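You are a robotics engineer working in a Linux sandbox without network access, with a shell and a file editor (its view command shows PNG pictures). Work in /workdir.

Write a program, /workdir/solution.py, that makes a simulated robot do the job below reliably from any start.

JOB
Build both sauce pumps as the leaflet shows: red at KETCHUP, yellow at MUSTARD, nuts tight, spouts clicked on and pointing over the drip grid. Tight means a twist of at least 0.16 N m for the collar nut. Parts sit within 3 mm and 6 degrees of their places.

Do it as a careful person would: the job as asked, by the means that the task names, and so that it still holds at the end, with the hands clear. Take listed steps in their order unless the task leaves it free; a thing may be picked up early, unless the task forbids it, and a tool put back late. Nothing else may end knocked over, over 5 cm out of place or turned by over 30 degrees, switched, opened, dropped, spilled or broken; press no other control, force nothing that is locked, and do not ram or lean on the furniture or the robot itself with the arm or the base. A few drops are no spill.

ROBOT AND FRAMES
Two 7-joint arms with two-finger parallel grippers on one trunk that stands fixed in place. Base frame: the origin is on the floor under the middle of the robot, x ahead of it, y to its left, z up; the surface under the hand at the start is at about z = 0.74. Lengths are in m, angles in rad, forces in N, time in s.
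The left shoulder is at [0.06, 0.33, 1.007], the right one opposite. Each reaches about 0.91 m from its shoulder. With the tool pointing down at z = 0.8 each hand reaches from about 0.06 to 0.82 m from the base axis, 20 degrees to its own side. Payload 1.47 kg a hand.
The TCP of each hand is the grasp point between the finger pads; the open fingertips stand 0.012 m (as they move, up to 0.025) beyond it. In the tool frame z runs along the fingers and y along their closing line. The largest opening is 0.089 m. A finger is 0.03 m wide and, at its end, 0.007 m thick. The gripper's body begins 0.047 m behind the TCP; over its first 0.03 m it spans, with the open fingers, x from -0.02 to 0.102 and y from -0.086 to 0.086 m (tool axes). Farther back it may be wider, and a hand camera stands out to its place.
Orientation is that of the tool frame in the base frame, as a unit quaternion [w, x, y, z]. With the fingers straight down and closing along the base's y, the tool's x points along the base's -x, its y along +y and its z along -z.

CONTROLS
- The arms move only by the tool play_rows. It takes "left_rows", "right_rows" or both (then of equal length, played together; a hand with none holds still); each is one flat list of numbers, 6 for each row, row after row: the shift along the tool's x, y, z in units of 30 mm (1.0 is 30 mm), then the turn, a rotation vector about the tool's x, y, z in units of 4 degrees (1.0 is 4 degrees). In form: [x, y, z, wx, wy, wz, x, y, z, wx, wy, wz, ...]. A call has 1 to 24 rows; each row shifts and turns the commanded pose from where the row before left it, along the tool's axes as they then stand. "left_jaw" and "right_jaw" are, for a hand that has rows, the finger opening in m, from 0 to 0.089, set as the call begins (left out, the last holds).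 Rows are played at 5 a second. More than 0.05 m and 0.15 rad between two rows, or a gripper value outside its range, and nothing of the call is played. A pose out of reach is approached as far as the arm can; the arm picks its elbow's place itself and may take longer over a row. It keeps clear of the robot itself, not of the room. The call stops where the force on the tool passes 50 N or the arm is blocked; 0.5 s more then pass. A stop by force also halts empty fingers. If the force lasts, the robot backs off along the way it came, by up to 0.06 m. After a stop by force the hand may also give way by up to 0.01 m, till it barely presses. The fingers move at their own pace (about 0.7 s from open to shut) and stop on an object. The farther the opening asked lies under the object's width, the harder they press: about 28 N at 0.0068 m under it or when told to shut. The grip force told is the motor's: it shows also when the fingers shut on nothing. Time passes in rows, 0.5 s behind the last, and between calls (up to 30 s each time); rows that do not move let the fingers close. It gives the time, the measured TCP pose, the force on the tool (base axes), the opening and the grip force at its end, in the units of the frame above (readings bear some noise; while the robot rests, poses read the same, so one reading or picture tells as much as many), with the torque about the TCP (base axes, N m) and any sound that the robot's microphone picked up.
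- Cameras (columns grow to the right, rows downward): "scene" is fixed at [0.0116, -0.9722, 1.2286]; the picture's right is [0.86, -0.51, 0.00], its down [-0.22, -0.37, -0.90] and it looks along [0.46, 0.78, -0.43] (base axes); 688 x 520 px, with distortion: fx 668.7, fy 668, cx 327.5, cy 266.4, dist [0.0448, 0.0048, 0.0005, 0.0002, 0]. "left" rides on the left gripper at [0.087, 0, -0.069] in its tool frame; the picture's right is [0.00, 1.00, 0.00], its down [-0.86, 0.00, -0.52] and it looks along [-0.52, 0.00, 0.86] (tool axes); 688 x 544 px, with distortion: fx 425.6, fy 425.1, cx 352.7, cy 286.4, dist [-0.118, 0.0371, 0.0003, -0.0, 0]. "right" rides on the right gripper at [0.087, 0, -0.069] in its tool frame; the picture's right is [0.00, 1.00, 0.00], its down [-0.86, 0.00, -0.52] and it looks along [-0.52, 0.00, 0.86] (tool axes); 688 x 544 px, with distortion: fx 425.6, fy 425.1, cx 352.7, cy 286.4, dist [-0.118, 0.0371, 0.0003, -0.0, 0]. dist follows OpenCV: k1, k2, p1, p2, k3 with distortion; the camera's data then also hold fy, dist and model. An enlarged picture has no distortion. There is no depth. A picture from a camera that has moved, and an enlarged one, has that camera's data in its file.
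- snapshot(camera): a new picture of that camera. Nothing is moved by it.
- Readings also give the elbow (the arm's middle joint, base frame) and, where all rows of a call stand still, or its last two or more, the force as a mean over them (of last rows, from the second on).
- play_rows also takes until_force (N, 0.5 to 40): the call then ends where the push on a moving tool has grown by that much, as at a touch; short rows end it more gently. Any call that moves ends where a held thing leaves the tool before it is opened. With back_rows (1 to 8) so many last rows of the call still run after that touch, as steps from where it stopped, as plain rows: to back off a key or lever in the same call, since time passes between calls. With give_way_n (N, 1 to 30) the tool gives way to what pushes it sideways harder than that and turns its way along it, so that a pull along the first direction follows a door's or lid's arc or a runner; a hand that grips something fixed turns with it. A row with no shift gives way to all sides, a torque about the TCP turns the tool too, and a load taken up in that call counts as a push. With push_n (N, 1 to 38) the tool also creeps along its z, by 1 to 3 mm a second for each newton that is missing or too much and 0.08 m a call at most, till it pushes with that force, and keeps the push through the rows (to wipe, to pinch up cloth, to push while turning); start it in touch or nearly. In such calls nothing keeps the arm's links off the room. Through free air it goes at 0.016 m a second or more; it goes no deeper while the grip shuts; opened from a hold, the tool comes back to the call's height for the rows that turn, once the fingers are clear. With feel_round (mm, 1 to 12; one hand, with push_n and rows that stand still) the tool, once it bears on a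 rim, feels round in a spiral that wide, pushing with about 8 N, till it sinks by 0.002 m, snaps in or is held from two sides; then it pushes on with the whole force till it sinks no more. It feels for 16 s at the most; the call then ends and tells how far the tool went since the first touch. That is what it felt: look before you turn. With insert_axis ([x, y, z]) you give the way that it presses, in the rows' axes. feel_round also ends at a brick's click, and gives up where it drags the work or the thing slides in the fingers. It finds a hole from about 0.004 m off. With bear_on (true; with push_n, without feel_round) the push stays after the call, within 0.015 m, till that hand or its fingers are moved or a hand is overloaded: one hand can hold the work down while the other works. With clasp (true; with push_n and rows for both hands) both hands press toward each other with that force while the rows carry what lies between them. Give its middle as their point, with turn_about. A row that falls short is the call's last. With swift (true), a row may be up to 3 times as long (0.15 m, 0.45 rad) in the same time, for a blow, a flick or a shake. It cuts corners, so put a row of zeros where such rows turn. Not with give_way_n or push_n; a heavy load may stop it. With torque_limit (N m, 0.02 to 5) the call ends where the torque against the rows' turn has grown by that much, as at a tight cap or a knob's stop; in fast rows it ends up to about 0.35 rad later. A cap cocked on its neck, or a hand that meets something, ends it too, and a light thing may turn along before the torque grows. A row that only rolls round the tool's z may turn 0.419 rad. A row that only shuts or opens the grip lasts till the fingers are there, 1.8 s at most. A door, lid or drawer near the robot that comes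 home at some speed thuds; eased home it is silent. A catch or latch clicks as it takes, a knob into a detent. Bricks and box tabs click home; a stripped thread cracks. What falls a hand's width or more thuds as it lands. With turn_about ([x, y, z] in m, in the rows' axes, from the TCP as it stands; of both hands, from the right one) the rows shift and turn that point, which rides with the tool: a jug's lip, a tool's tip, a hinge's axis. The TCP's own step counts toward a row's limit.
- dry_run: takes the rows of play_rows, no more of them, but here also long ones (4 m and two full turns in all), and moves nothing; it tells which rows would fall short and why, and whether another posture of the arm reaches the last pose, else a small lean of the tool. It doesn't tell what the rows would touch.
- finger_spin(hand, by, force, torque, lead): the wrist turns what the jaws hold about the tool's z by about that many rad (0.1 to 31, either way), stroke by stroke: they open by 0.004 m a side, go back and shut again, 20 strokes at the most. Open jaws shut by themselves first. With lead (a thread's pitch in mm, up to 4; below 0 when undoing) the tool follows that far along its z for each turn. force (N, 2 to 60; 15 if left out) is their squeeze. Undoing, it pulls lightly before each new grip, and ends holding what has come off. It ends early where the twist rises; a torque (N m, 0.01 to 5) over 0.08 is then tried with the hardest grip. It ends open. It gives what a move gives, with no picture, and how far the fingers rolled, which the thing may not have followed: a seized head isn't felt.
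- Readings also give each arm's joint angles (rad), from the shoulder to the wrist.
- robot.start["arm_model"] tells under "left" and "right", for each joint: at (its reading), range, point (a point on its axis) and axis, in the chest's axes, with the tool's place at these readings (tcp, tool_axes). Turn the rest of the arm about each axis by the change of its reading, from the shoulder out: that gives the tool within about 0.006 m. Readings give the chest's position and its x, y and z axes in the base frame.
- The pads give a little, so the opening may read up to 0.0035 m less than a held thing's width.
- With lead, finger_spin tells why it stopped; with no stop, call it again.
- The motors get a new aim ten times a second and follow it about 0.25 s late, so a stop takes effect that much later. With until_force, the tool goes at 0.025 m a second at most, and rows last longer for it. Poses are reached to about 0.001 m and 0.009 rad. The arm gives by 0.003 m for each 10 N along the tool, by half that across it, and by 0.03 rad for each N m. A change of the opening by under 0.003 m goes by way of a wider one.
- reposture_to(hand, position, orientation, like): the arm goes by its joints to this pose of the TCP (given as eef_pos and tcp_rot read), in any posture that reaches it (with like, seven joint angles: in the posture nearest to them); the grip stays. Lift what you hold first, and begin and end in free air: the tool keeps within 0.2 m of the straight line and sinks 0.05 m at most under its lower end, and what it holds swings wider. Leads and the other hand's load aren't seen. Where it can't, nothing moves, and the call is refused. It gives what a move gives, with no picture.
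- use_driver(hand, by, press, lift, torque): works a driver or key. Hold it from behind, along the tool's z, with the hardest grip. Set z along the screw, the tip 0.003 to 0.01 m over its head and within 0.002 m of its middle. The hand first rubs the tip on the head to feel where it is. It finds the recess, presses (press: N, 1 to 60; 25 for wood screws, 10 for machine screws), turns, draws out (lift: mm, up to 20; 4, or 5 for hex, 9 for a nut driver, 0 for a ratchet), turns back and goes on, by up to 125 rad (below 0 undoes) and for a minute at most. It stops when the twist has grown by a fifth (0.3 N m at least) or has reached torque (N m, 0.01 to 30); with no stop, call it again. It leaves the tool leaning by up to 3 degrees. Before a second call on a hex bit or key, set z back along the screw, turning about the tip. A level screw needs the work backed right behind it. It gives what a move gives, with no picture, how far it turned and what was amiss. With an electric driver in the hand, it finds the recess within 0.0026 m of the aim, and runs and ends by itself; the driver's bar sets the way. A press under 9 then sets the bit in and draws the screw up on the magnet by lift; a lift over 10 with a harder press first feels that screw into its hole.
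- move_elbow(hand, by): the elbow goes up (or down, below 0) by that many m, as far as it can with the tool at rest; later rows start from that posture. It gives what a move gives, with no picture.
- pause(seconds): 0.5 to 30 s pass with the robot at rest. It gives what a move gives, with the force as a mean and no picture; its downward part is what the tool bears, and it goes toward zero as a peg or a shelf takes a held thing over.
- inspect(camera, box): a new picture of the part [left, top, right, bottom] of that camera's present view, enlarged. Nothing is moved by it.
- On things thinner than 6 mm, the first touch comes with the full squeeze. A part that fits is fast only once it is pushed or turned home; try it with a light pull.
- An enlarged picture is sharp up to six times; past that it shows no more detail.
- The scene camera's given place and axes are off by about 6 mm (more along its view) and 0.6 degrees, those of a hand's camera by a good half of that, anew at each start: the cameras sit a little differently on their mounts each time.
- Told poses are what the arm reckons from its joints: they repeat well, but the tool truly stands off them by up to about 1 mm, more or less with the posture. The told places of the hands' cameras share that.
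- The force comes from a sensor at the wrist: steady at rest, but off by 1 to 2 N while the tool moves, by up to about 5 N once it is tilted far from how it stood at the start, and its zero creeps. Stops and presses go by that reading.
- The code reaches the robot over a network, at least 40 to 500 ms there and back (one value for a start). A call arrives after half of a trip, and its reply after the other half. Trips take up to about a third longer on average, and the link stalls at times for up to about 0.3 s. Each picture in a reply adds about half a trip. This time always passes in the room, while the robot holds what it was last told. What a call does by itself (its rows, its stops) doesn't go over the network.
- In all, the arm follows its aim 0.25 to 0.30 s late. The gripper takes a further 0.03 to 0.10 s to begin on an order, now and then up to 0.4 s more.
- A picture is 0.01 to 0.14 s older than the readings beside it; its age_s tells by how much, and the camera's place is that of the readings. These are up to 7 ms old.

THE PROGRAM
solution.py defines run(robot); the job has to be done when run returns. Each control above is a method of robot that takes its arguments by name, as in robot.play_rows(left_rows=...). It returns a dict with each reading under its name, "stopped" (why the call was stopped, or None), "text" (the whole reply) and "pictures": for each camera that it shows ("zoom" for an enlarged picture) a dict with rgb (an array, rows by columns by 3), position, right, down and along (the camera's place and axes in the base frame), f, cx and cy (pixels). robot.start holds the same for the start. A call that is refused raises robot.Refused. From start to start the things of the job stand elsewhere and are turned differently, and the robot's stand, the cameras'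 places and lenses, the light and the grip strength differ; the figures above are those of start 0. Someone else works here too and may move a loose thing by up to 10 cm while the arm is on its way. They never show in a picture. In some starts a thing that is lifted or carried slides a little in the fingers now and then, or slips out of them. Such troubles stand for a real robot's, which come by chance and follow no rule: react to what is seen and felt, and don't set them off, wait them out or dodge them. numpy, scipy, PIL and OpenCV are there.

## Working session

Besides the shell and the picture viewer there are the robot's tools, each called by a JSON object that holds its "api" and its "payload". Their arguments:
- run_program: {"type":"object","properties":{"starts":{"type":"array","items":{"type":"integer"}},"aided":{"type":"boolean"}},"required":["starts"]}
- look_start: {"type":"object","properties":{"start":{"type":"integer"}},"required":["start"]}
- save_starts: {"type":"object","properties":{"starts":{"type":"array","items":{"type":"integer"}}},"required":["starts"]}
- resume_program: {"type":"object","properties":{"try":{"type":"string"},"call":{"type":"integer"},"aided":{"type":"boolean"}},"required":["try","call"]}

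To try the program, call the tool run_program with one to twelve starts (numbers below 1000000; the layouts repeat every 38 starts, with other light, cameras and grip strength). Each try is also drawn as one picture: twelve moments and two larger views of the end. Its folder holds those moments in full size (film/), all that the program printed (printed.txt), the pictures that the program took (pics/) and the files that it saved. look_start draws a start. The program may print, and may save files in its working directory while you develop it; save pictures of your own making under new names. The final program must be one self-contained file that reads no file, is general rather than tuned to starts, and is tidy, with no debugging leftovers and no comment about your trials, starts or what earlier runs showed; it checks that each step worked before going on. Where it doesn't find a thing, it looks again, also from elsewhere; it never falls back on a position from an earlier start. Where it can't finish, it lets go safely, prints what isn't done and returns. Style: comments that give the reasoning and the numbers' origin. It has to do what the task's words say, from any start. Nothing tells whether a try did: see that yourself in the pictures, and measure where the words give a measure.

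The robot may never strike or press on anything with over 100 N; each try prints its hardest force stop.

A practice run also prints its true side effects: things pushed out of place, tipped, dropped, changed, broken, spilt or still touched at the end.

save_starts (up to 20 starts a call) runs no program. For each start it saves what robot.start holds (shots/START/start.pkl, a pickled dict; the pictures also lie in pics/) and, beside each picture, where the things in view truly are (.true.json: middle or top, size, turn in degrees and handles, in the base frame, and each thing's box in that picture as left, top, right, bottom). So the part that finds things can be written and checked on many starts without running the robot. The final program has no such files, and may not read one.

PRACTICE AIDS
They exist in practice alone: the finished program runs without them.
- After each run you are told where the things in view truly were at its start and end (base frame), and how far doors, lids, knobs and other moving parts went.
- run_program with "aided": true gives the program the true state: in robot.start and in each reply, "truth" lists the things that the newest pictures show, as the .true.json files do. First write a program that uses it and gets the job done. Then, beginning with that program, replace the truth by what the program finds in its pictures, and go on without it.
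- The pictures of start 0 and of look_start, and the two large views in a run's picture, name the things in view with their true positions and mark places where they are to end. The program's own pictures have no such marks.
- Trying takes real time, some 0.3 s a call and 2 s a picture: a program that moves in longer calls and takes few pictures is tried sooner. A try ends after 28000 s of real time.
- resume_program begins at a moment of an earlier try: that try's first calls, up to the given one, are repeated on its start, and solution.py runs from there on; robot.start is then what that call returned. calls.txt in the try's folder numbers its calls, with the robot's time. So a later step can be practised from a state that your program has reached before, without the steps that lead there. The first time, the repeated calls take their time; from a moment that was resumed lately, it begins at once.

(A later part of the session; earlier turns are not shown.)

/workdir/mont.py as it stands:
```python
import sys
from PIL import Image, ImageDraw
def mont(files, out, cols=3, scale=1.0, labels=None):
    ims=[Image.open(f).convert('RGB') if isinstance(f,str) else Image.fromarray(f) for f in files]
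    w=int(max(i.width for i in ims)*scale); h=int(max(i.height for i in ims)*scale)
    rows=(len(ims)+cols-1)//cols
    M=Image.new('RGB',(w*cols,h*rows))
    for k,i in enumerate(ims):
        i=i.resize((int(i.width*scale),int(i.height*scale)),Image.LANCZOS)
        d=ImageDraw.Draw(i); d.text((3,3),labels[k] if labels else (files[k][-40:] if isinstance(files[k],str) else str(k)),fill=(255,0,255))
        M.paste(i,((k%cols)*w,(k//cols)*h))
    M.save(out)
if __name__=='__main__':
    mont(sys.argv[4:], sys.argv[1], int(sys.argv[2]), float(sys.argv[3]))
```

```bash
cd /workdir; sed -n 251,500p src/i_job.py
```

```text
        self.go(hand, Pose(mouth.p + 0.17 * UP - R @ CAMERA, R))
        view = hand.look(mouth.p + lattice([-0.02, 0.02], [-0.02, 0.02], [0]))
        ball = self.seat('ball', pump, STEPS['ball'].rest + 8).p
        core, disc, floor = (view.colours(ball + np.kron(np.linspace(*radii, 12)[:, None], level(np.arange(90) * np.pi / 45)) * MM).mean(1)
                             for radii in ((0, 3), (3.5, 6), (9.8, 10.8)))
        glint, mottling = np.percentile(core, 99) / np.median(floor), np.ptp(np.percentile(disc, [10, 90])) / np.median(disc)
        log(f'  bore c{view.number} glint {glint:.2f} disc {np.median(disc) / np.median(floor):.2f} mottling {mottling:.2f}'); note(kind='bore', pose=mouth, what='bore')  #DBG
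        return [] if glint < 1.5 else ['ball'] if mottling < 0.22 else ['ball', 'spring']

    def check_seat(self, hand, thing, pump):
        """Whether a picture, from here or from another side, shows the part where it belongs."""
        seat = self.seat(thing.kind, pump, STEPS[thing.kind].rest)
        if thing.kind in ('ball', 'spring'):
            thing.pose = seat
            return thing.kind in self.look_into(hand, pump)
        for R in (hand.pose.R, aim(hand.bearing(seat.p) - np.copysign(1.0, -hand.roll(hand.pose)), 0.2)):
            thing.pose = seat
            seen = self.measure(hand, thing, R)
            log('  seat', seen, ((thing.pose.p - seat.p) * 1e3).round(1), 'well', ((thing.pose.p - self.seat('jar', pump, 0).p) * 1e3)[:2].round(1), round(np.degrees(wrap(thing.pose.yaw - seat.yaw)), 1))  #DBG
            if seen and apart(thing.pose.p, seat.p) < 0.005 and abs(wrap(thing.pose.yaw - seat.yaw)) < 0.07:
                return True
        return False

    def choose(self, kind, pump):
        """The loose part that is the handiest for this pump, and its route if there is a direct one."""
        others = [p for p in self.pumps if p is not pump and kind not in p.parts and kind != 'grid']
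        options = []
        for thing in self.loose(kind, pump.colour):
            route = self.planner.route(thing, Place(thing.pose), self.goal(kind, pump), GRIPS[kind].lean)
            cost = route.cost if route else 5.0
            for other in others if not thing.colour else ():  # mind what that leaves for the other pump
                rival = self.planner.route(thing, Place(thing.pose), self.goal(kind, other), GRIPS[kind].lean)
                cost -= rival.cost if rival else 5.0
            options.append((cost, thing, route))
        if not options:
            self.last_seen = self.stand.pose.p
            raise Setback(f'no {kind} stands ready')
        return min(options, key=lambda option: option[0])[1:]

    def fit_part(self, kind, pump):
        for thing in [t for t in self.bench.all(*RIGHTING) if t.fallen and not t.pump]:
            if rescue := self.planner.rescue(thing):
                return self.stand_up(thing, rescue)
            if other := self.planner.blocker(thing):
                return self.relay(other, pump)
        if kind in ('jar', 'cylinder', 'plunger') and not any(kind in p.parts for p in self.pumps):  # these add height
            while thing := self.hemmed_in(list(STEPS)[list(STEPS).index(kind) + 1:]):
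                self.relay(thing, pump)
        thing, route = self.choose(kind, pump)
        if not route:
            reachable = self.planner.route(thing, Place(thing.pose), None)
            return self.relay(thing if reachable else self.planner.blocker(thing) or thing, pump)
        log(f'ROUTE {thing}', thing.pose, route.hand.side, route.grasp, f'cost {route.cost:.2f} opening {route.opening}')  #DBG
        hand, sighted = route.hand, self.sight_seat(kind, pump, route)
        try:
            self.pick(thing, route)
            self.insert(pump, route, sighted)
        except Slip:  # over its seat it may have dropped home, but a spout would not be clicked on
            if kind == 'spout' or apart((hand.pose @ hand.hold).p, self.goal(kind, pump).pose.p) > 0.03:
                raise
        self.let_go(hand, route.opening)
        if not self.check_seat(hand, thing, pump):
            self.forget(thing)
            raise Setback(f'the {thing} is not on its seat')
        thing.pump, pump.parts[kind] = pump, thing

    # The collar nut.  The cylinder is not keyed to the lid and turns along unless it is pressed
    # down, and the nut slides in a grip from 20 N on.  So the fingertips turn it from on top.

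    def strokes(self, nut):
        """A hand, and the longest clockwise run of poses in which its fingertips stand on the nut."""
        top = nut.pose @ (nut.shape.height * UP)
        for tilt in (0.0, 0.1, 0.2, 0.3, 0.45):
            for hand in sorted(self.hands, key=lambda h: apart(h.shoulder, top)):
                room, runs = self.planner.room(hand, 0.029, nut, nut.pose), [[]]
                for heading in hand.bearing(top) + np.arange(1.7, -1.7, -0.14):
                    R = aim(heading, tilt)
                    pose = Pose(top - R @ [-0.015 * (tilt > 0), 0, fingertip(0.029)], R)
                    if hand.reaches(pose.shifted(0.01 * UP)) and room(pose) > 0.005:
                        runs[-1].append(pose)
                    else:
                        runs.append([])
                if max(map(len, runs)) > 10:
                    return hand, max(runs, key=len)
        raise Setback('no hand has room to turn the nut')

    def twist(self, hand, start, angles, pushes):
        """One stroke under a push.  Gives the nut's height at its end and the twist then felt."""
        idle = hand.force, hand.moment
        if not hand.lower(start.shifted(-0.02 * UP), 3.0):
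            raise Setback('the fingertips did not find the nut')
        touch = hand.target
        for push in pushes:
            # A push bends the arm outward; give way by its 1.3 N/mm so as not to shove the stand.
            sideways_force = (hand.force - idle[0]) * [1, 1, 0]
            hand.follow([hand.target.shifted(np.clip(sideways_force / 1300, -0.004, 0.004))], still=2, push_n=push)
        tips = np.array([-0.015 * (start.R[2, 0] > 0.05), 0, fingertip(hand.width)])
        hand.follow([hand.target.turned(-a * UP, hand.target @ tips) for a in angles], still=0, push_n=pushes[-1])
        axis = hand.pose @ tips
        felt = hand.torque_about(axis, *idle)[2]
        # The push has taken the command about 0.7 mm deeper for each newton; unbend the same way.
        hand.target = hand.target.shifted(-0.0007 * pushes[-1] * UP)
        end = touch.turned(-angles[-1] * UP, touch @ tips)
        hand.follow(between(hand.target, end, 0.01) + [end.shifted(0.01 * UP)])
        if hand.stopped:
            hand.move(end.shifted(0.01 * UP))
        log(f'  stroke foot {axis[2] - 0.019:.4f} twist {felt:.3f}', axis, [(t['name'][-3:], t['centre'], t['yaw']) for t in TRUTH if apart(np.array(t['centre']), axis) < 0.02 and t['name'][-3:] in ('nut', 'der', 'lid')])  #DBG
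        return axis[2] - SHAPES['nut'].height, felt

    def tighten(self, pump):
        nut = pump.parts['nut']
        hand, poses = self.strokes(nut)
        start, foot, sweep = poses[0], nut.pose.p[2], 0.14 * (len(poses) - 1)
        log('NUT', hand.side, start, sweep)  #DBG
        self.go(hand, start.shifted(0.055 * UP), 0.029)  # over the plunger's rod
        hand.move(start.shifted(0.012 * UP))
        axis, before, down, pressed = nut.pose.p, np.inf, False, 0
        for _ in range(int(45 / sweep)):  # it is down after three turns; allow for seven
            hover = start.shifted((foot - nut.pose.p[2] + 0.008) * UP)
            back = (hover.yaw - hand.target.yaw + 0.5) % (2 * np.pi) - 0.5
            hand.follow([hover.turned(-a * UP, axis) for a in np.linspace(back, 0, int(abs(back) / 0.13) + 2)])
            if down:
                foot, felt = self.twist(hand, hover, np.arange(1, 25) * 0.04, (12, 24, 36, 36))
                pressed += felt > TIGHT
            else:
                foot, felt = self.twist(hand, hover, np.arange(1, len(poses)) * 0.14, (12, 12))
                stalled = before - foot < 0.5 * NUT_PITCH * sweep / (2 * np.pi)
                before, down = foot, foot < NUT_HOME + 0.003 * stalled
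            if pressed == 2:
                break
        hand.move(hand.target.shifted(0.055 * UP))
        nut.pose = nut.pose.at_height(foot)
        if pressed < 2:
            raise Setback('the nut does not come tight')
        nut.pose = nut.pose.at_height(NUT_HOME)
        pump.parts['tight nut'] = nut
        self.follow_stand(hand)
        self.measure(hand, nut, hand.pose.R)
        log('  off the well', ((nut.pose.p - self.seat('jar', pump, 0).p) * 1e3).round(1))  #DBG

    def follow_stand(self, hand):
        before, recess = self.stand.pose, self.seat('grid', self.pumps[0], 15).p
        if self.measure(hand, self.stand, aim(hand.bearing(recess), 0.4), recess):
            now, self.stand.pose = self.stand.pose, before
            self.shift_stand(now)

    # Going on after a setback.

    def empty_hands(self):
        for hand in self.hands:
            if hand.has_lost_hold():
                hand.thing, self.last_seen = None, hand.pose.p
                hand.move(hand.target.shifted(0.03 * UP))
            if hand.thing:
                opening = GRIPS[hand.thing.kind].openings[-1] * MM
                hand.thing.pose = hand.pose @ hand.hold
                for spot in self.planner.spots(hand.thing, hand.pose.p):
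                    spin = self.planner.best_spin(hand, hand.thing, spot, hand.hold.inverse(), opening)[1]
                    if spin is not None:
                        self.set_down(hand, spot.pose @ spun(spin), opening)
                        break

    def recover(self):
        self.empty_hands()
        if self.last_seen is not None:
            near, self.last_seen = self.last_seen, None
            self.search(near)

    def achieve(self, name, pump, action, *arguments):
        """Repeat an action until the pump has that part.  A round may only clear the way."""
        log(f'STEP {name} {pump.colour} c{CALLS[0]} cpu {time.process_time():.0f} wall {time.time() - T0:.0f}'); checkpoint(self)  #DBG
        setbacks = 0
        for _ in range(15):
            if name in pump.parts or setbacks == PATIENCE:
                break
            try:
                self.recover()
                action(*arguments)
            except Setback as setback:
                log('SETBACK', setback)  #DBG
                print(f'{name} of the {pump.colour} pump: {setback}')
                setbacks += 1
        if name not in pump.parts:
            raise Setback(f'gave up on the {name} of the {pump.colour} pump')

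    def build(self):
        if not self.pumps:
            self.take_stock()
            if self.bench.missing():
                self.search()
            if not self.bench.all('stand'):
                raise Setback('the stand was not found')
            self.read_labels()
        for kind in STEPS:
            for pump in self.pumps[:1] if kind == 'grid' else self.pumps:
                self.achieve(kind, pump, self.fit_part, kind, pump)
                if kind == 'nut':
                    self.achieve('tight nut', pump, self.tighten, pump)


def checkpoint(job):  #DBG
    plain = lambda t: dict(kind=t.kind, p=t.pose.p, R=t.pose.R, colour=t.colour, pump=t.pump and t.pump.colour, solids=[(s.pose.p, s.pose.R, s.half, s.is_round) for s in t.shape.solids] if t.kind in ('tray', 'leaflet') else None)  #DBG
    pickle.dump(dict(calls=CALLS[0], things=[plain(t) for t in job.bench.things], pumps=[(p.colour, p.x, list(p.parts)) for p in job.pumps], mounts=[h.mount for h in job.hands], parked=[h.side for h in job.parked]), open(f'state{CALLS[0]}.pkl', 'wb'))  #DBG
def restore(job, S):  #DBG
    CALLS[0] = S['calls']; job.pumps = [Pump(c, x) for c, x, _ in S['pumps']]; job.parked = [h for h in job.hands if h.side in S['parked']]  #DBG
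    for h, m in zip(job.hands, S['mounts']): h.mount = m  #DBG
    for d in S['things']:  #DBG
        t = Thing(d['kind'], Pose(d['p'], d['R']), d['colour'], d['solids'] and Shape([Solid(Pose(p, R), h, r) for p, R, h, r in d['solids']], [])); job.bench.things.append(t)  #DBG
        if t.kind == 'tray': t.shape = tray(int(np.sign(t.shape.solids[8].pose.p[0])))  #DBG
        for p, (_, _, names) in zip(job.pumps, S['pumps']):  #DBG
            if d['pump'] == p.colour: t.pump = p; p.parts.update({n: t for n in names if n.split()[-1] == t.kind})  #DBG
RESUME = None  #DBG
def run(robot):
    if RESUME:  #DBG
        robot.start = pickle.load(open(RESUME.rsplit('/', 1)[0] + '/start.pkl', 'rb'))  #DBG
    pickle.dump(dict(robot.start), open('start.pkl', 'wb'))  #DBG
    job = Job(robot)
    if RESUME:  #DBG
        restore(job, pickle.load(open(RESUME, 'rb'))); r = job.hands[0].call('pause', seconds=0.5); job.hands[1].read(r)  #DBG
    try:
        job.build()
        print('Both pumps are built.')
    except Setback as setback:
        print(f'Not done: {setback}.')
    except Exception: log(traceback.format_exc()); return  #DBG
    try:
        job.empty_hands()
        for hand in job.hands:
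            job.park(hand)
    except Setback as setback:
        print(f'The hands are not put away: {setback}.')
    log('END', [list(p.parts) for p in job.pumps], f'cpu {time.process_time():.0f}')  #DBG
```

```bash
cd /workdir; for s in 10 12; do echo "=== $s"; grep -E "STEP|SETBACK|INDUCE|DROP|SEARCH|suspects|examined|rescue|release|forgot|RELAY|END|Traceback|grid" runs/036_start$s/log.txt | cut -c1-230; done
```

```text
=== 10
   grid 0.89/0.68 0.83/0.60 0.84/0.58
found grid [505.0 -424.1 744.0 y91.2 t0.0] TRUTH [-1.  -0.9  1. ] y-89 t0
  examined cylinder c94 0.70 cylinder [489.6 302.5 740.0 y0.1 t0.0] 1.00 TRUTH [ 0.4 -0.5  0.3] y-20 t0
STEP grid red c94 cpu 59 wall 274
ROUTE grid [505.0 -424.1 744.0 y91.2 t0.0] right [0.0 0.0 33.9 y90.0 t0.0] cost 0.08 opening 0.035
  measure grid c104 share 0.88 dark [505.0 -424.4 744.0 y91.0 t0.0] moved [ 0.  -0.3 -0. ] TRUTH [-1.  -0.6  1. ] y-89 t0
SETBACK the fingers met something at the grid
ROUTE grid [505.0 -424.4 744.0 y91.0 t0.0] right [0.0 0.0 33.9 y90.0 t0.0] cost 0.08 opening 0.035
  measure grid c119 share 0.32 dark [516.2 -398.4 744.0 y85.2 t0.0] moved [11.1 26.   0. ] TRUTH [0.8 1.4 1. ] y-88 t0
SETBACK the grid is not where it was seen
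SEARCH [124, 127, 130, 133, 136, 139, 142, 145, 149, 152, 155, 158, 161, 164, 167, 170] 16
   grid 0.89/0.69 0.70/0.53 0.34/0.26 0.32/0.22 0.00/0.32
found grid [517.5 -396.5 744.0 y91.8 t0.0] TRUTH [-0.5 -0.5  1. ] y-88 t0
  examined grid c187 0.84 grid [517.4 -397.0 744.0 y91.4 t0.0] 1.00 TRUTH [-0.4 -0.   1. ] y-88 t0
ROUTE grid [517.4 -397.0 744.0 y91.4 t0.0] right [0.0 0.0 33.9 y90.0 t0.0] cost 0.08 opening 0.035
  measure grid c196 share 0.91 dark [518.0 -396.9 744.0 y91.4 t0.0] moved [ 0.7  0.1 -0. ] TRUTH [-1.  -0.1  1. ] y-88 t0
  held grid c202 share 0.73/0.71 foot [-0.4 -0.3  0.3] grip [-0.4 -0.4  0.3] turn [-0.1  0.2  0.1] fit TRUTH [-0.6 -0.3  1.3] y-89 t0 dead TRUTH [-1.  0.  1.] y-89 t0
INDUCE grid 0.39
DROP grid [539.3 -295.0 839.2 y-92.5 t0.3]
SETBACK the grid slipped out of the fingers
END [[], []] cpu 82
=== 12
   grid 0.89/0.67 0.79/0.63 0.74/0.60
found grid [382.6 -468.5 744.0 y89.4 t0.0] TRUTH [-0.6 -0.5  1. ] y-91 t0
  examined ball c94 0.53 ball [718.8 42.4 740.0 y0.0 t0.0] 1.00 TRUTH [ 0.2 -0.4  0. ] y13 t0
STEP grid red c94 cpu 43 wall 264
ROUTE grid [382.6 -468.5 744.0 y89.4 t0.0] right [0.0 0.0 33.9 y90.0 t0.0] cost 0.19 opening 0.035
  measure grid c102 share 0.85 dark [382.4 -469.0 744.0 y89.6 t0.0] moved [-0.2 -0.5  0. ] TRUTH [-0.4  0.   1. ] y-91 t0
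  held grid c108 share 0.93/0.80 foot [ 0.2  0.7 -0.1] grip [ 0.1  0.7 -0.1] turn [-0.   0.3  0.1] fit TRUTH [-0.5  0.8  0.9] y-91 t0 dead TRUTH [-0.4  0.1  1. ] y-91 t0
  held grid c118 share 0.83/0.62 foot [-0.2 -0.8  0. ] grip [-0.2 -0.8  0. ] turn [-0.1 -0.2 -0.1] fit TRUTH [-0.5 -0.6  1.1] y-168 t0 dead TRUTH [ 0.3 -0.2  1.1] y-168 t0
  measure grid c127 share 0.81 dark [598.4 -250.3 748.0 y12.2 t0.0] moved [-0.2 -0.2  0. ] TRUTH [-0.4 -0.7  1. ] y-168 t0
STEP jar red c128 cpu 45 wall 338
INDUCE red jar 0.92
DROP red jar [539.2 -152.6 839.1 y23.8 t0.2]
SETBACK the red jar is not on its seat
SEARCH [165, 168, 171, 174, 177, 180, 183, 186, 191, 194, 197, 200, 203, 206, 209, 212] 16
  suspects jar 0.76 [547.0, -137.0, 856.0] 0.38 [539.0, -155.0, 866.0] 0.22 [561.0, -124.0, 864.0] 0.19 [559.0, -120.0, 864.0] 0.17 [554.0, -168.0, 870.0]
  examined jar c228 0.82 red jar [547.8 -137.5 805.6 y-48.7 t0.0] 1.00 TRUTH [0.2 0.5 0.4] y-54 t0
STEP jar yellow c256 cpu 166 wall 701
STEP lid red c290 cpu 170 wall 772
STEP lid yellow c326 cpu 173 wall 848
STEP cylinder red c359 cpu 176 wall 903
STEP cylinder yellow c399 cpu 188 wall 1035
STEP ball red c434 cpu 192 wall 1116
STEP ball yellow c461 cpu 195 wall 1160
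STEP spring red c488 cpu 197 wall 1208
STEP spring yellow c512 cpu 199 wall 1252
STEP plunger red c536 cpu 201 wall 1298
STEP plunger yellow c571 cpu 211 wall 1377
SETBACK the yellow plunger slipped out of the fingers
SEARCH [592, 595, 598, 601, 604, 607, 610, 613, 618, 621, 624, 627, 630, 633, 636, 639] 16
  suspects plunger 0.42 [472.0, -484.0, 754.0]
  examined plunger c656 0.52 yellow plunger [520.6 -499.8 759.6 y161.9 t84.0] -0.10 TRUTH [-0.3  0.3  0.6] y-110 t96
  rescue yellow plunger cost 2.69 right w12/28 tool [471.9 -490.0 776.6 y-34.3 t52.8] -> [564.8 -519.3 793.3 y-105.0 t41.6] part [570.0 -500.0 744.7 y-90.0 t3.4]
  release [569.9 -500.4 744.8 y-89.9 t3.4] TRUTH [-0.6 -0.5  0.3] y-164 t3
  examined plunger c683 0.78 yellow plunger [569.9 -501.3 744.0 y150.7 t0.0] 1.00 TRUTH [0.1 0.3 0. ] y-164 t0
STEP nut red c716 cpu 309 wall 1703
STEP tight nut red c752 cpu 312 wall 1776
STEP nut yellow c877 cpu 315 wall 2284
STEP tight nut yellow c914 cpu 318 wall 2359
STEP ring red c991 cpu 320 wall 2660
SETBACK no hand can move the ring
SETBACK no hand can move the ring
SETBACK no hand can move the ring
END [['grid', 'jar', 'lid', 'cylinder', 'ball', 'spring', 'plunger', 'nut', 'tight nut'], ['jar', 'lid', 'cylinder', 'ball', 'spring', 'plunger', 'nut', 'tight nut']] cpu 453
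```

```bash
cd /workdir; cat dev/off2.py; cat dev/show.py; cat dev/t26.py; ls runs/036_start12 | head -50
```

```text
import glob, json, sys, os, re
sys.path.insert(0,'/workdir')
from mont import mont
os.chdir('/workdir')
for f in sorted(glob.glob('/workdir/src/*.py')): exec(compile(open(f).read(),f,'exec'))
def log(*a): print(*a)
STARTS=[0,1,2,3,4,5,6,7,9,10,17,18]
M0={'right':np.array([0.739,-0.783,-5.96,3.4842,-5.8495,-3.3948])*1e-3,'left':np.array([-1.3492,0.9469,7.3325,1.8042,1.0737,0.5131])*1e-3}
def loadv(f,mount=None):
    d=pickle.load(open(f,'rb'))
    if 'picture' in d:
        d['picture']['rgb']=cv2.imdecode(d['picture']['rgb'],1)
        v=View(d['picture'],d['mount'] if mount is None else mount); p,R,w=d['tool']; v.note=d.get('note')
    else:
        pos,ax=d['told']
        v=View(dict(rgb=cv2.imdecode(d['rgb'],1),position=pos,right=ax[:,0],down=ax[:,1],along=ax[:,2],f=d['f'][0],fy=d['f'][1],cx=d['c'][0],cy=d['c'][1],dist=d['dist']),np.zeros(6) if mount is None else mount)
        p,R,w=d['tool']
    v.tool=Pose(p,R); v.width=w; v.cover(finger_solids(w),v.tool); v.name=os.path.basename(f); v.side='left' if 'left' in v.name else 'right'
    return v
def runviews(s,pat='',run='021'): return [loadv(f) for f in sorted(glob.glob(f'/workdir/runs/{run}_start{s}/v*.pkl')) if re.search(pat,os.path.basename(f))]
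def runtruth(s,run='021'): return pickle.load(open(f'/workdir/runs/{run}_start{s}/truth.pkl','rb'))
def tfoot(t): return np.r_[t['centre'][:2], t['centre'][2]-t['size'][2]/2]
def draw(v,items,k=1,img=None):
    img=cv2.resize(v.rgb,None,fx=k,fy=k,interpolation=cv2.INTER_CUBIC) if img is None else img
    for shape,pose in items:
        for u,w in v.project(shape.outline(pose,v.eye)[:,:3]):
            if abs(u)<2000 and abs(w)<2000: cv2.circle(img,(int(round(((u+.5)*k-.5)*8)),int(round(((w+.5)*k-.5)*8))),5,(255,0,255),-1,cv2.LINE_AA,3)
    return img
def residuals(v,shape,pose):
    eye=pose.inverse()@v.eye; out=[]
    for e in shape.edges[:6]+[s.flanks(eye) for s in shape.flanks]:
        e=shape.visible(e,eye)
        if len(e)<3: out.append('-'); continue
        E=np.c_[pose@e[:,:3],e[:,3:]@pose.R.T]
        found,n,hit,clear=find_edges(v,E,3); px=v.project(E[:,:3])
        rad=unit(e[:,:3]*[1,1,0])@pose.R.T
        g=((v.project(E[:,:3]+1e-3*rad)-px)*n).sum(1); miss=((found-px)*n).sum(1)
        m=hit&(np.abs(g)>0.5)
        out.append(f'{np.median(miss[m]/g[m]):+.2f}±{np.std(miss[m]/g[m]):.2f}({m.sum()}/{clear.sum()})' if m.sum()>2 else '-')
    return ' '.join(out)
def calviews(s,pat=''):
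    M=pickle.load(open('/workdir/dev/mounts.pkl','rb')); vs=runviews(s,pat)
    for v in vs: v.remount(M[s,v.side])
    return vs
def rect(views,pose,hx,hy,z,res):
    xs,ys=spread(hx,res),spread(hy,res)[::-1]
    G=pose@np.stack(list(np.meshgrid(xs,ys))+[np.full((len(ys),len(xs)),z)],-1); tot=0; W=1e-6
    for v in views:
        rgb,ok=v.sample(v.project(G)); w=(ok*np.exp(-(apart(G,v.eye)/0.2)**2))[...,None]; tot=tot+rgb*w; W=W+w
    return tot/W
def ruler(img,hx,hy,res,step=0.01):
    img=np.ascontiguousarray(np.clip(img,0,255).astype(np.uint8)); H,W=img.shape[:2]
    for x in spread(hx,step):
        u=int(round(W//2+x/res)); cv2.line(img,(u,0),(u,6),(255,0,255),1)
        if round(x/step)%2==0: cv2.putText(img,str(round(x*1e3)),(u-10,18),0,0.35,(255,0,255))
    for y in spread(hy,step):
        w=int(round(H//2-y/res)); cv2.line(img,(0,w),(6,w),(255,0,255),1)
        if round(y/step)%2==0: cv2.putText(img,str(round(y*1e3)),(8,w+4),0,0.35,(255,0,255))
    return img
def tune(make,par,cases,leeway=[.01,.01,0,0,0,.05],iters=4,span=3,prior=1.0):
    """cases: (views,pose). make(**par)->Shape. Joint GN on params with per-case planar pose."""
    names=list(par); x=np.array([par[n] for n in names],float); x0=x.copy(); poses=[c[1] for c in cases]
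    def rows(S,eye): return np.concatenate(S.edges+[s.flanks(eye) for s in S.flanks])
    for it in range(iters):
        S=make(**dict(zip(names,x))); Sd=[make(**dict(zip(names,x+1e-6*d))) for d in np.eye(len(x))]
        H=np.eye(len(x))/prior**2; g=(x0-x)/prior**2; Q=[]
        for i,(vs,_) in enumerate(cases):
            poses[i],q=fit(vs,S,poses[i],leeway); P=poses[i]; Q.append(np.sort(q)[-2:].mean())
            n=len(x); Hc=np.zeros((n+6,n+6)); gc=np.zeros(n+6); Hc[n:,n:]=np.diag(1/(np.array(leeway)+1e-7)**2)
            for v in vs:
                eye=P.inverse()@v.eye; e=rows(S,eye); vis=~np.any([s.hides(e[:,:3],eye) for s in S.solids],0)
                E=np.c_[P@e[:,:3],e[:,3:]@P.R.T][vis]; f,nn,hit,_=find_edges(v,E,span if it<2 else 2); px=v.project(E[:,:3]); miss=((f-px)*nn).sum(1)
                J=[]
                for s2 in Sd:
                    e2=rows(s2,eye); J.append(((v.project(P@e2[vis,:3])-px)*nn).sum(1)/1e-6 if len(e2)==len(e) else 0*miss)
                J+=[((v.project(E[:,:3]+1e-5*m)-px)*nn).sum(1)/1e-5 for m in list(np.eye(3))+[np.cross(a,E[:,:3]-P.p) for a in np.eye(3)]]
                J=np.stack(J,1); w=hit/(1+(miss/(1.0 if it<2 else .6))**2); Hc+=J.T@(J*w[:,None]); gc+=J.T@(w*miss)
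            K=Hc[:n,n:]@np.linalg.inv(Hc[n:,n:]); H+=Hc[:n,:n]-K@Hc[n:,:n]; g+=gc[:n]-K@gc[n:]
        x=x+np.linalg.solve(H,g)
    print(' '.join(f'{n}={a:.2f}±{s:.2f}' for n,a,s in zip(names,x,np.sqrt(np.diag(np.linalg.inv(H))))),'q',np.round(np.percentile(Q,[0,50,100]),2))
    return dict(zip(names,x)),poses
_SH={}
def rundir(run): return run if str(run).startswith('/') else (glob.glob(f'/workdir/runs/{run}') + glob.glob(f'/workdir/runs/{run}*'))[0]
def shots(run):
    d=rundir(run)
    if d not in _SH: _SH[d]={s['call']:s for s in pickle.load(open(d+'/shots.pkl','rb'))}
    return _SH[d]
def shot(run,call):
    d=rundir(run); s=shots(run)[call]; fs=sorted([f for f in glob.glob(f'{d}/pics/*.png') if not os.path.basename(f).startswith('000')],key=lambda f:int(os.path.basename(f).split('_')[0])); f=fs[list(shots(run)).index(call)-len(shots(run))]
    P=json.load(open(f[:-4]+'.json')); P['rgb']=cv2.imread(f)[...,::-1].copy()
    v=View(P,s['mount']); v.tool=Pose(*s['tool'][:2]); v.width=s['tool'][2]; v.cover(finger_solids(v.width),v.tool); v.s=s; v.side=s['side']; v.number=call
    return v
def loadstate(run,call):
    S=pickle.load(open(f'{rundir(run)}/state{call}.pkl','rb'))
    class R: start=pickle.load(open(f'{rundir(run)}/start.pkl','rb'))
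    job=Job(R); restore(job,S); return job
exec(open('/workdir/dev/off2.py').read())
ims=[]
for a in sys.argv[1:]:
    run,c=a.split(':'); v=shot(run,int(c.rstrip('b'))); s=v.s
    P=Pose(*s['before' if c.endswith('b') else 'pose']) if 'pose' in s else None
    im=draw(v,[(SHAPES[s['kind']],P)] if P and s['kind'] in SHAPES else []); im=cv2.resize(im,None,fx=0.66,fy=0.66,interpolation=cv2.INTER_AREA); cv2.putText(im,a,(2,12),0,0.45,(255,0,255)); ims.append(im)
while len(ims)%3: ims.append(ims[0]*0)
cv2.imwrite('v/a.png',np.vstack([np.hstack(ims[i:i+3]) for i in range(0,len(ims),3)])[...,::-1])
exec(open('/workdir/dev/off2.py').read())
job=loadstate(sys.argv[1],int(sys.argv[2])); rng=np.random.default_rng(1)
REST={'cylinder':[(1.52,0)],'spring':[(1.57,0)],'plunger':[(1.64,0)],'nut':[(1.57,0),(3.14,0)],'ring':[(1.57,0)],'jar':[(1.57,0),(0.2,0)],'lid':[(3.14,0),(2.72,0),(0.25,0)],'grid':[(0.2,0)],'spout':[(1.57,0.14),(3.14,0)]}
for kind in sys.argv[3:]:
  for roll,pitch in REST[kind]:
    out=[]
    for k in range(5):
        sh=SHAPES[kind]; S=Searcher(job.bench,[],kind)
        while True:
            R=turn(rng.uniform(0,6.3)*UP)@turn([0,pitch,0])@turn([roll,0,0]); c=np.array([rng.uniform(.38,.72),rng.uniform(-.5,.4),0])
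            P=Pose(c-R@sh.middle,R).at_height(job.bench.floor(c)-(sh.corners@R[2]).min())
            if sideways(P@sh.cloud,job.bench.columns()).min()>0.002: break
        if kind not in PERIOD: P=P@spun(compass(P.R[2]))
        t=Thing(kind,P); job.bench.things.append(t); t0=time.time(); print(kind,roll,P,end=' '); r=job.planner.rescue(t); job.bench.things.remove(t)
        if not r: print('NONE',end=' ')
        print(f'{time.time()-t0:.1f}s') if not r or time.time()-t0>8 else 0
calls.txt
film
film.png
log.txt
pics
printed.txt
shots.pkl
solution.py
start.pkl
state128.pkl
state212.pkl
state228.pkl
state256.pkl
state290.pkl
state326.pkl
state359.pkl
state399.pkl
state434.pkl
state461.pkl
state488.pkl
state512.pkl
state536.pkl
state571.pkl
state639.pkl
state656.pkl
state683.pkl
state716.pkl
state752.pkl
state877.pkl
state914.pkl
state94.pkl
state991.pkl
```

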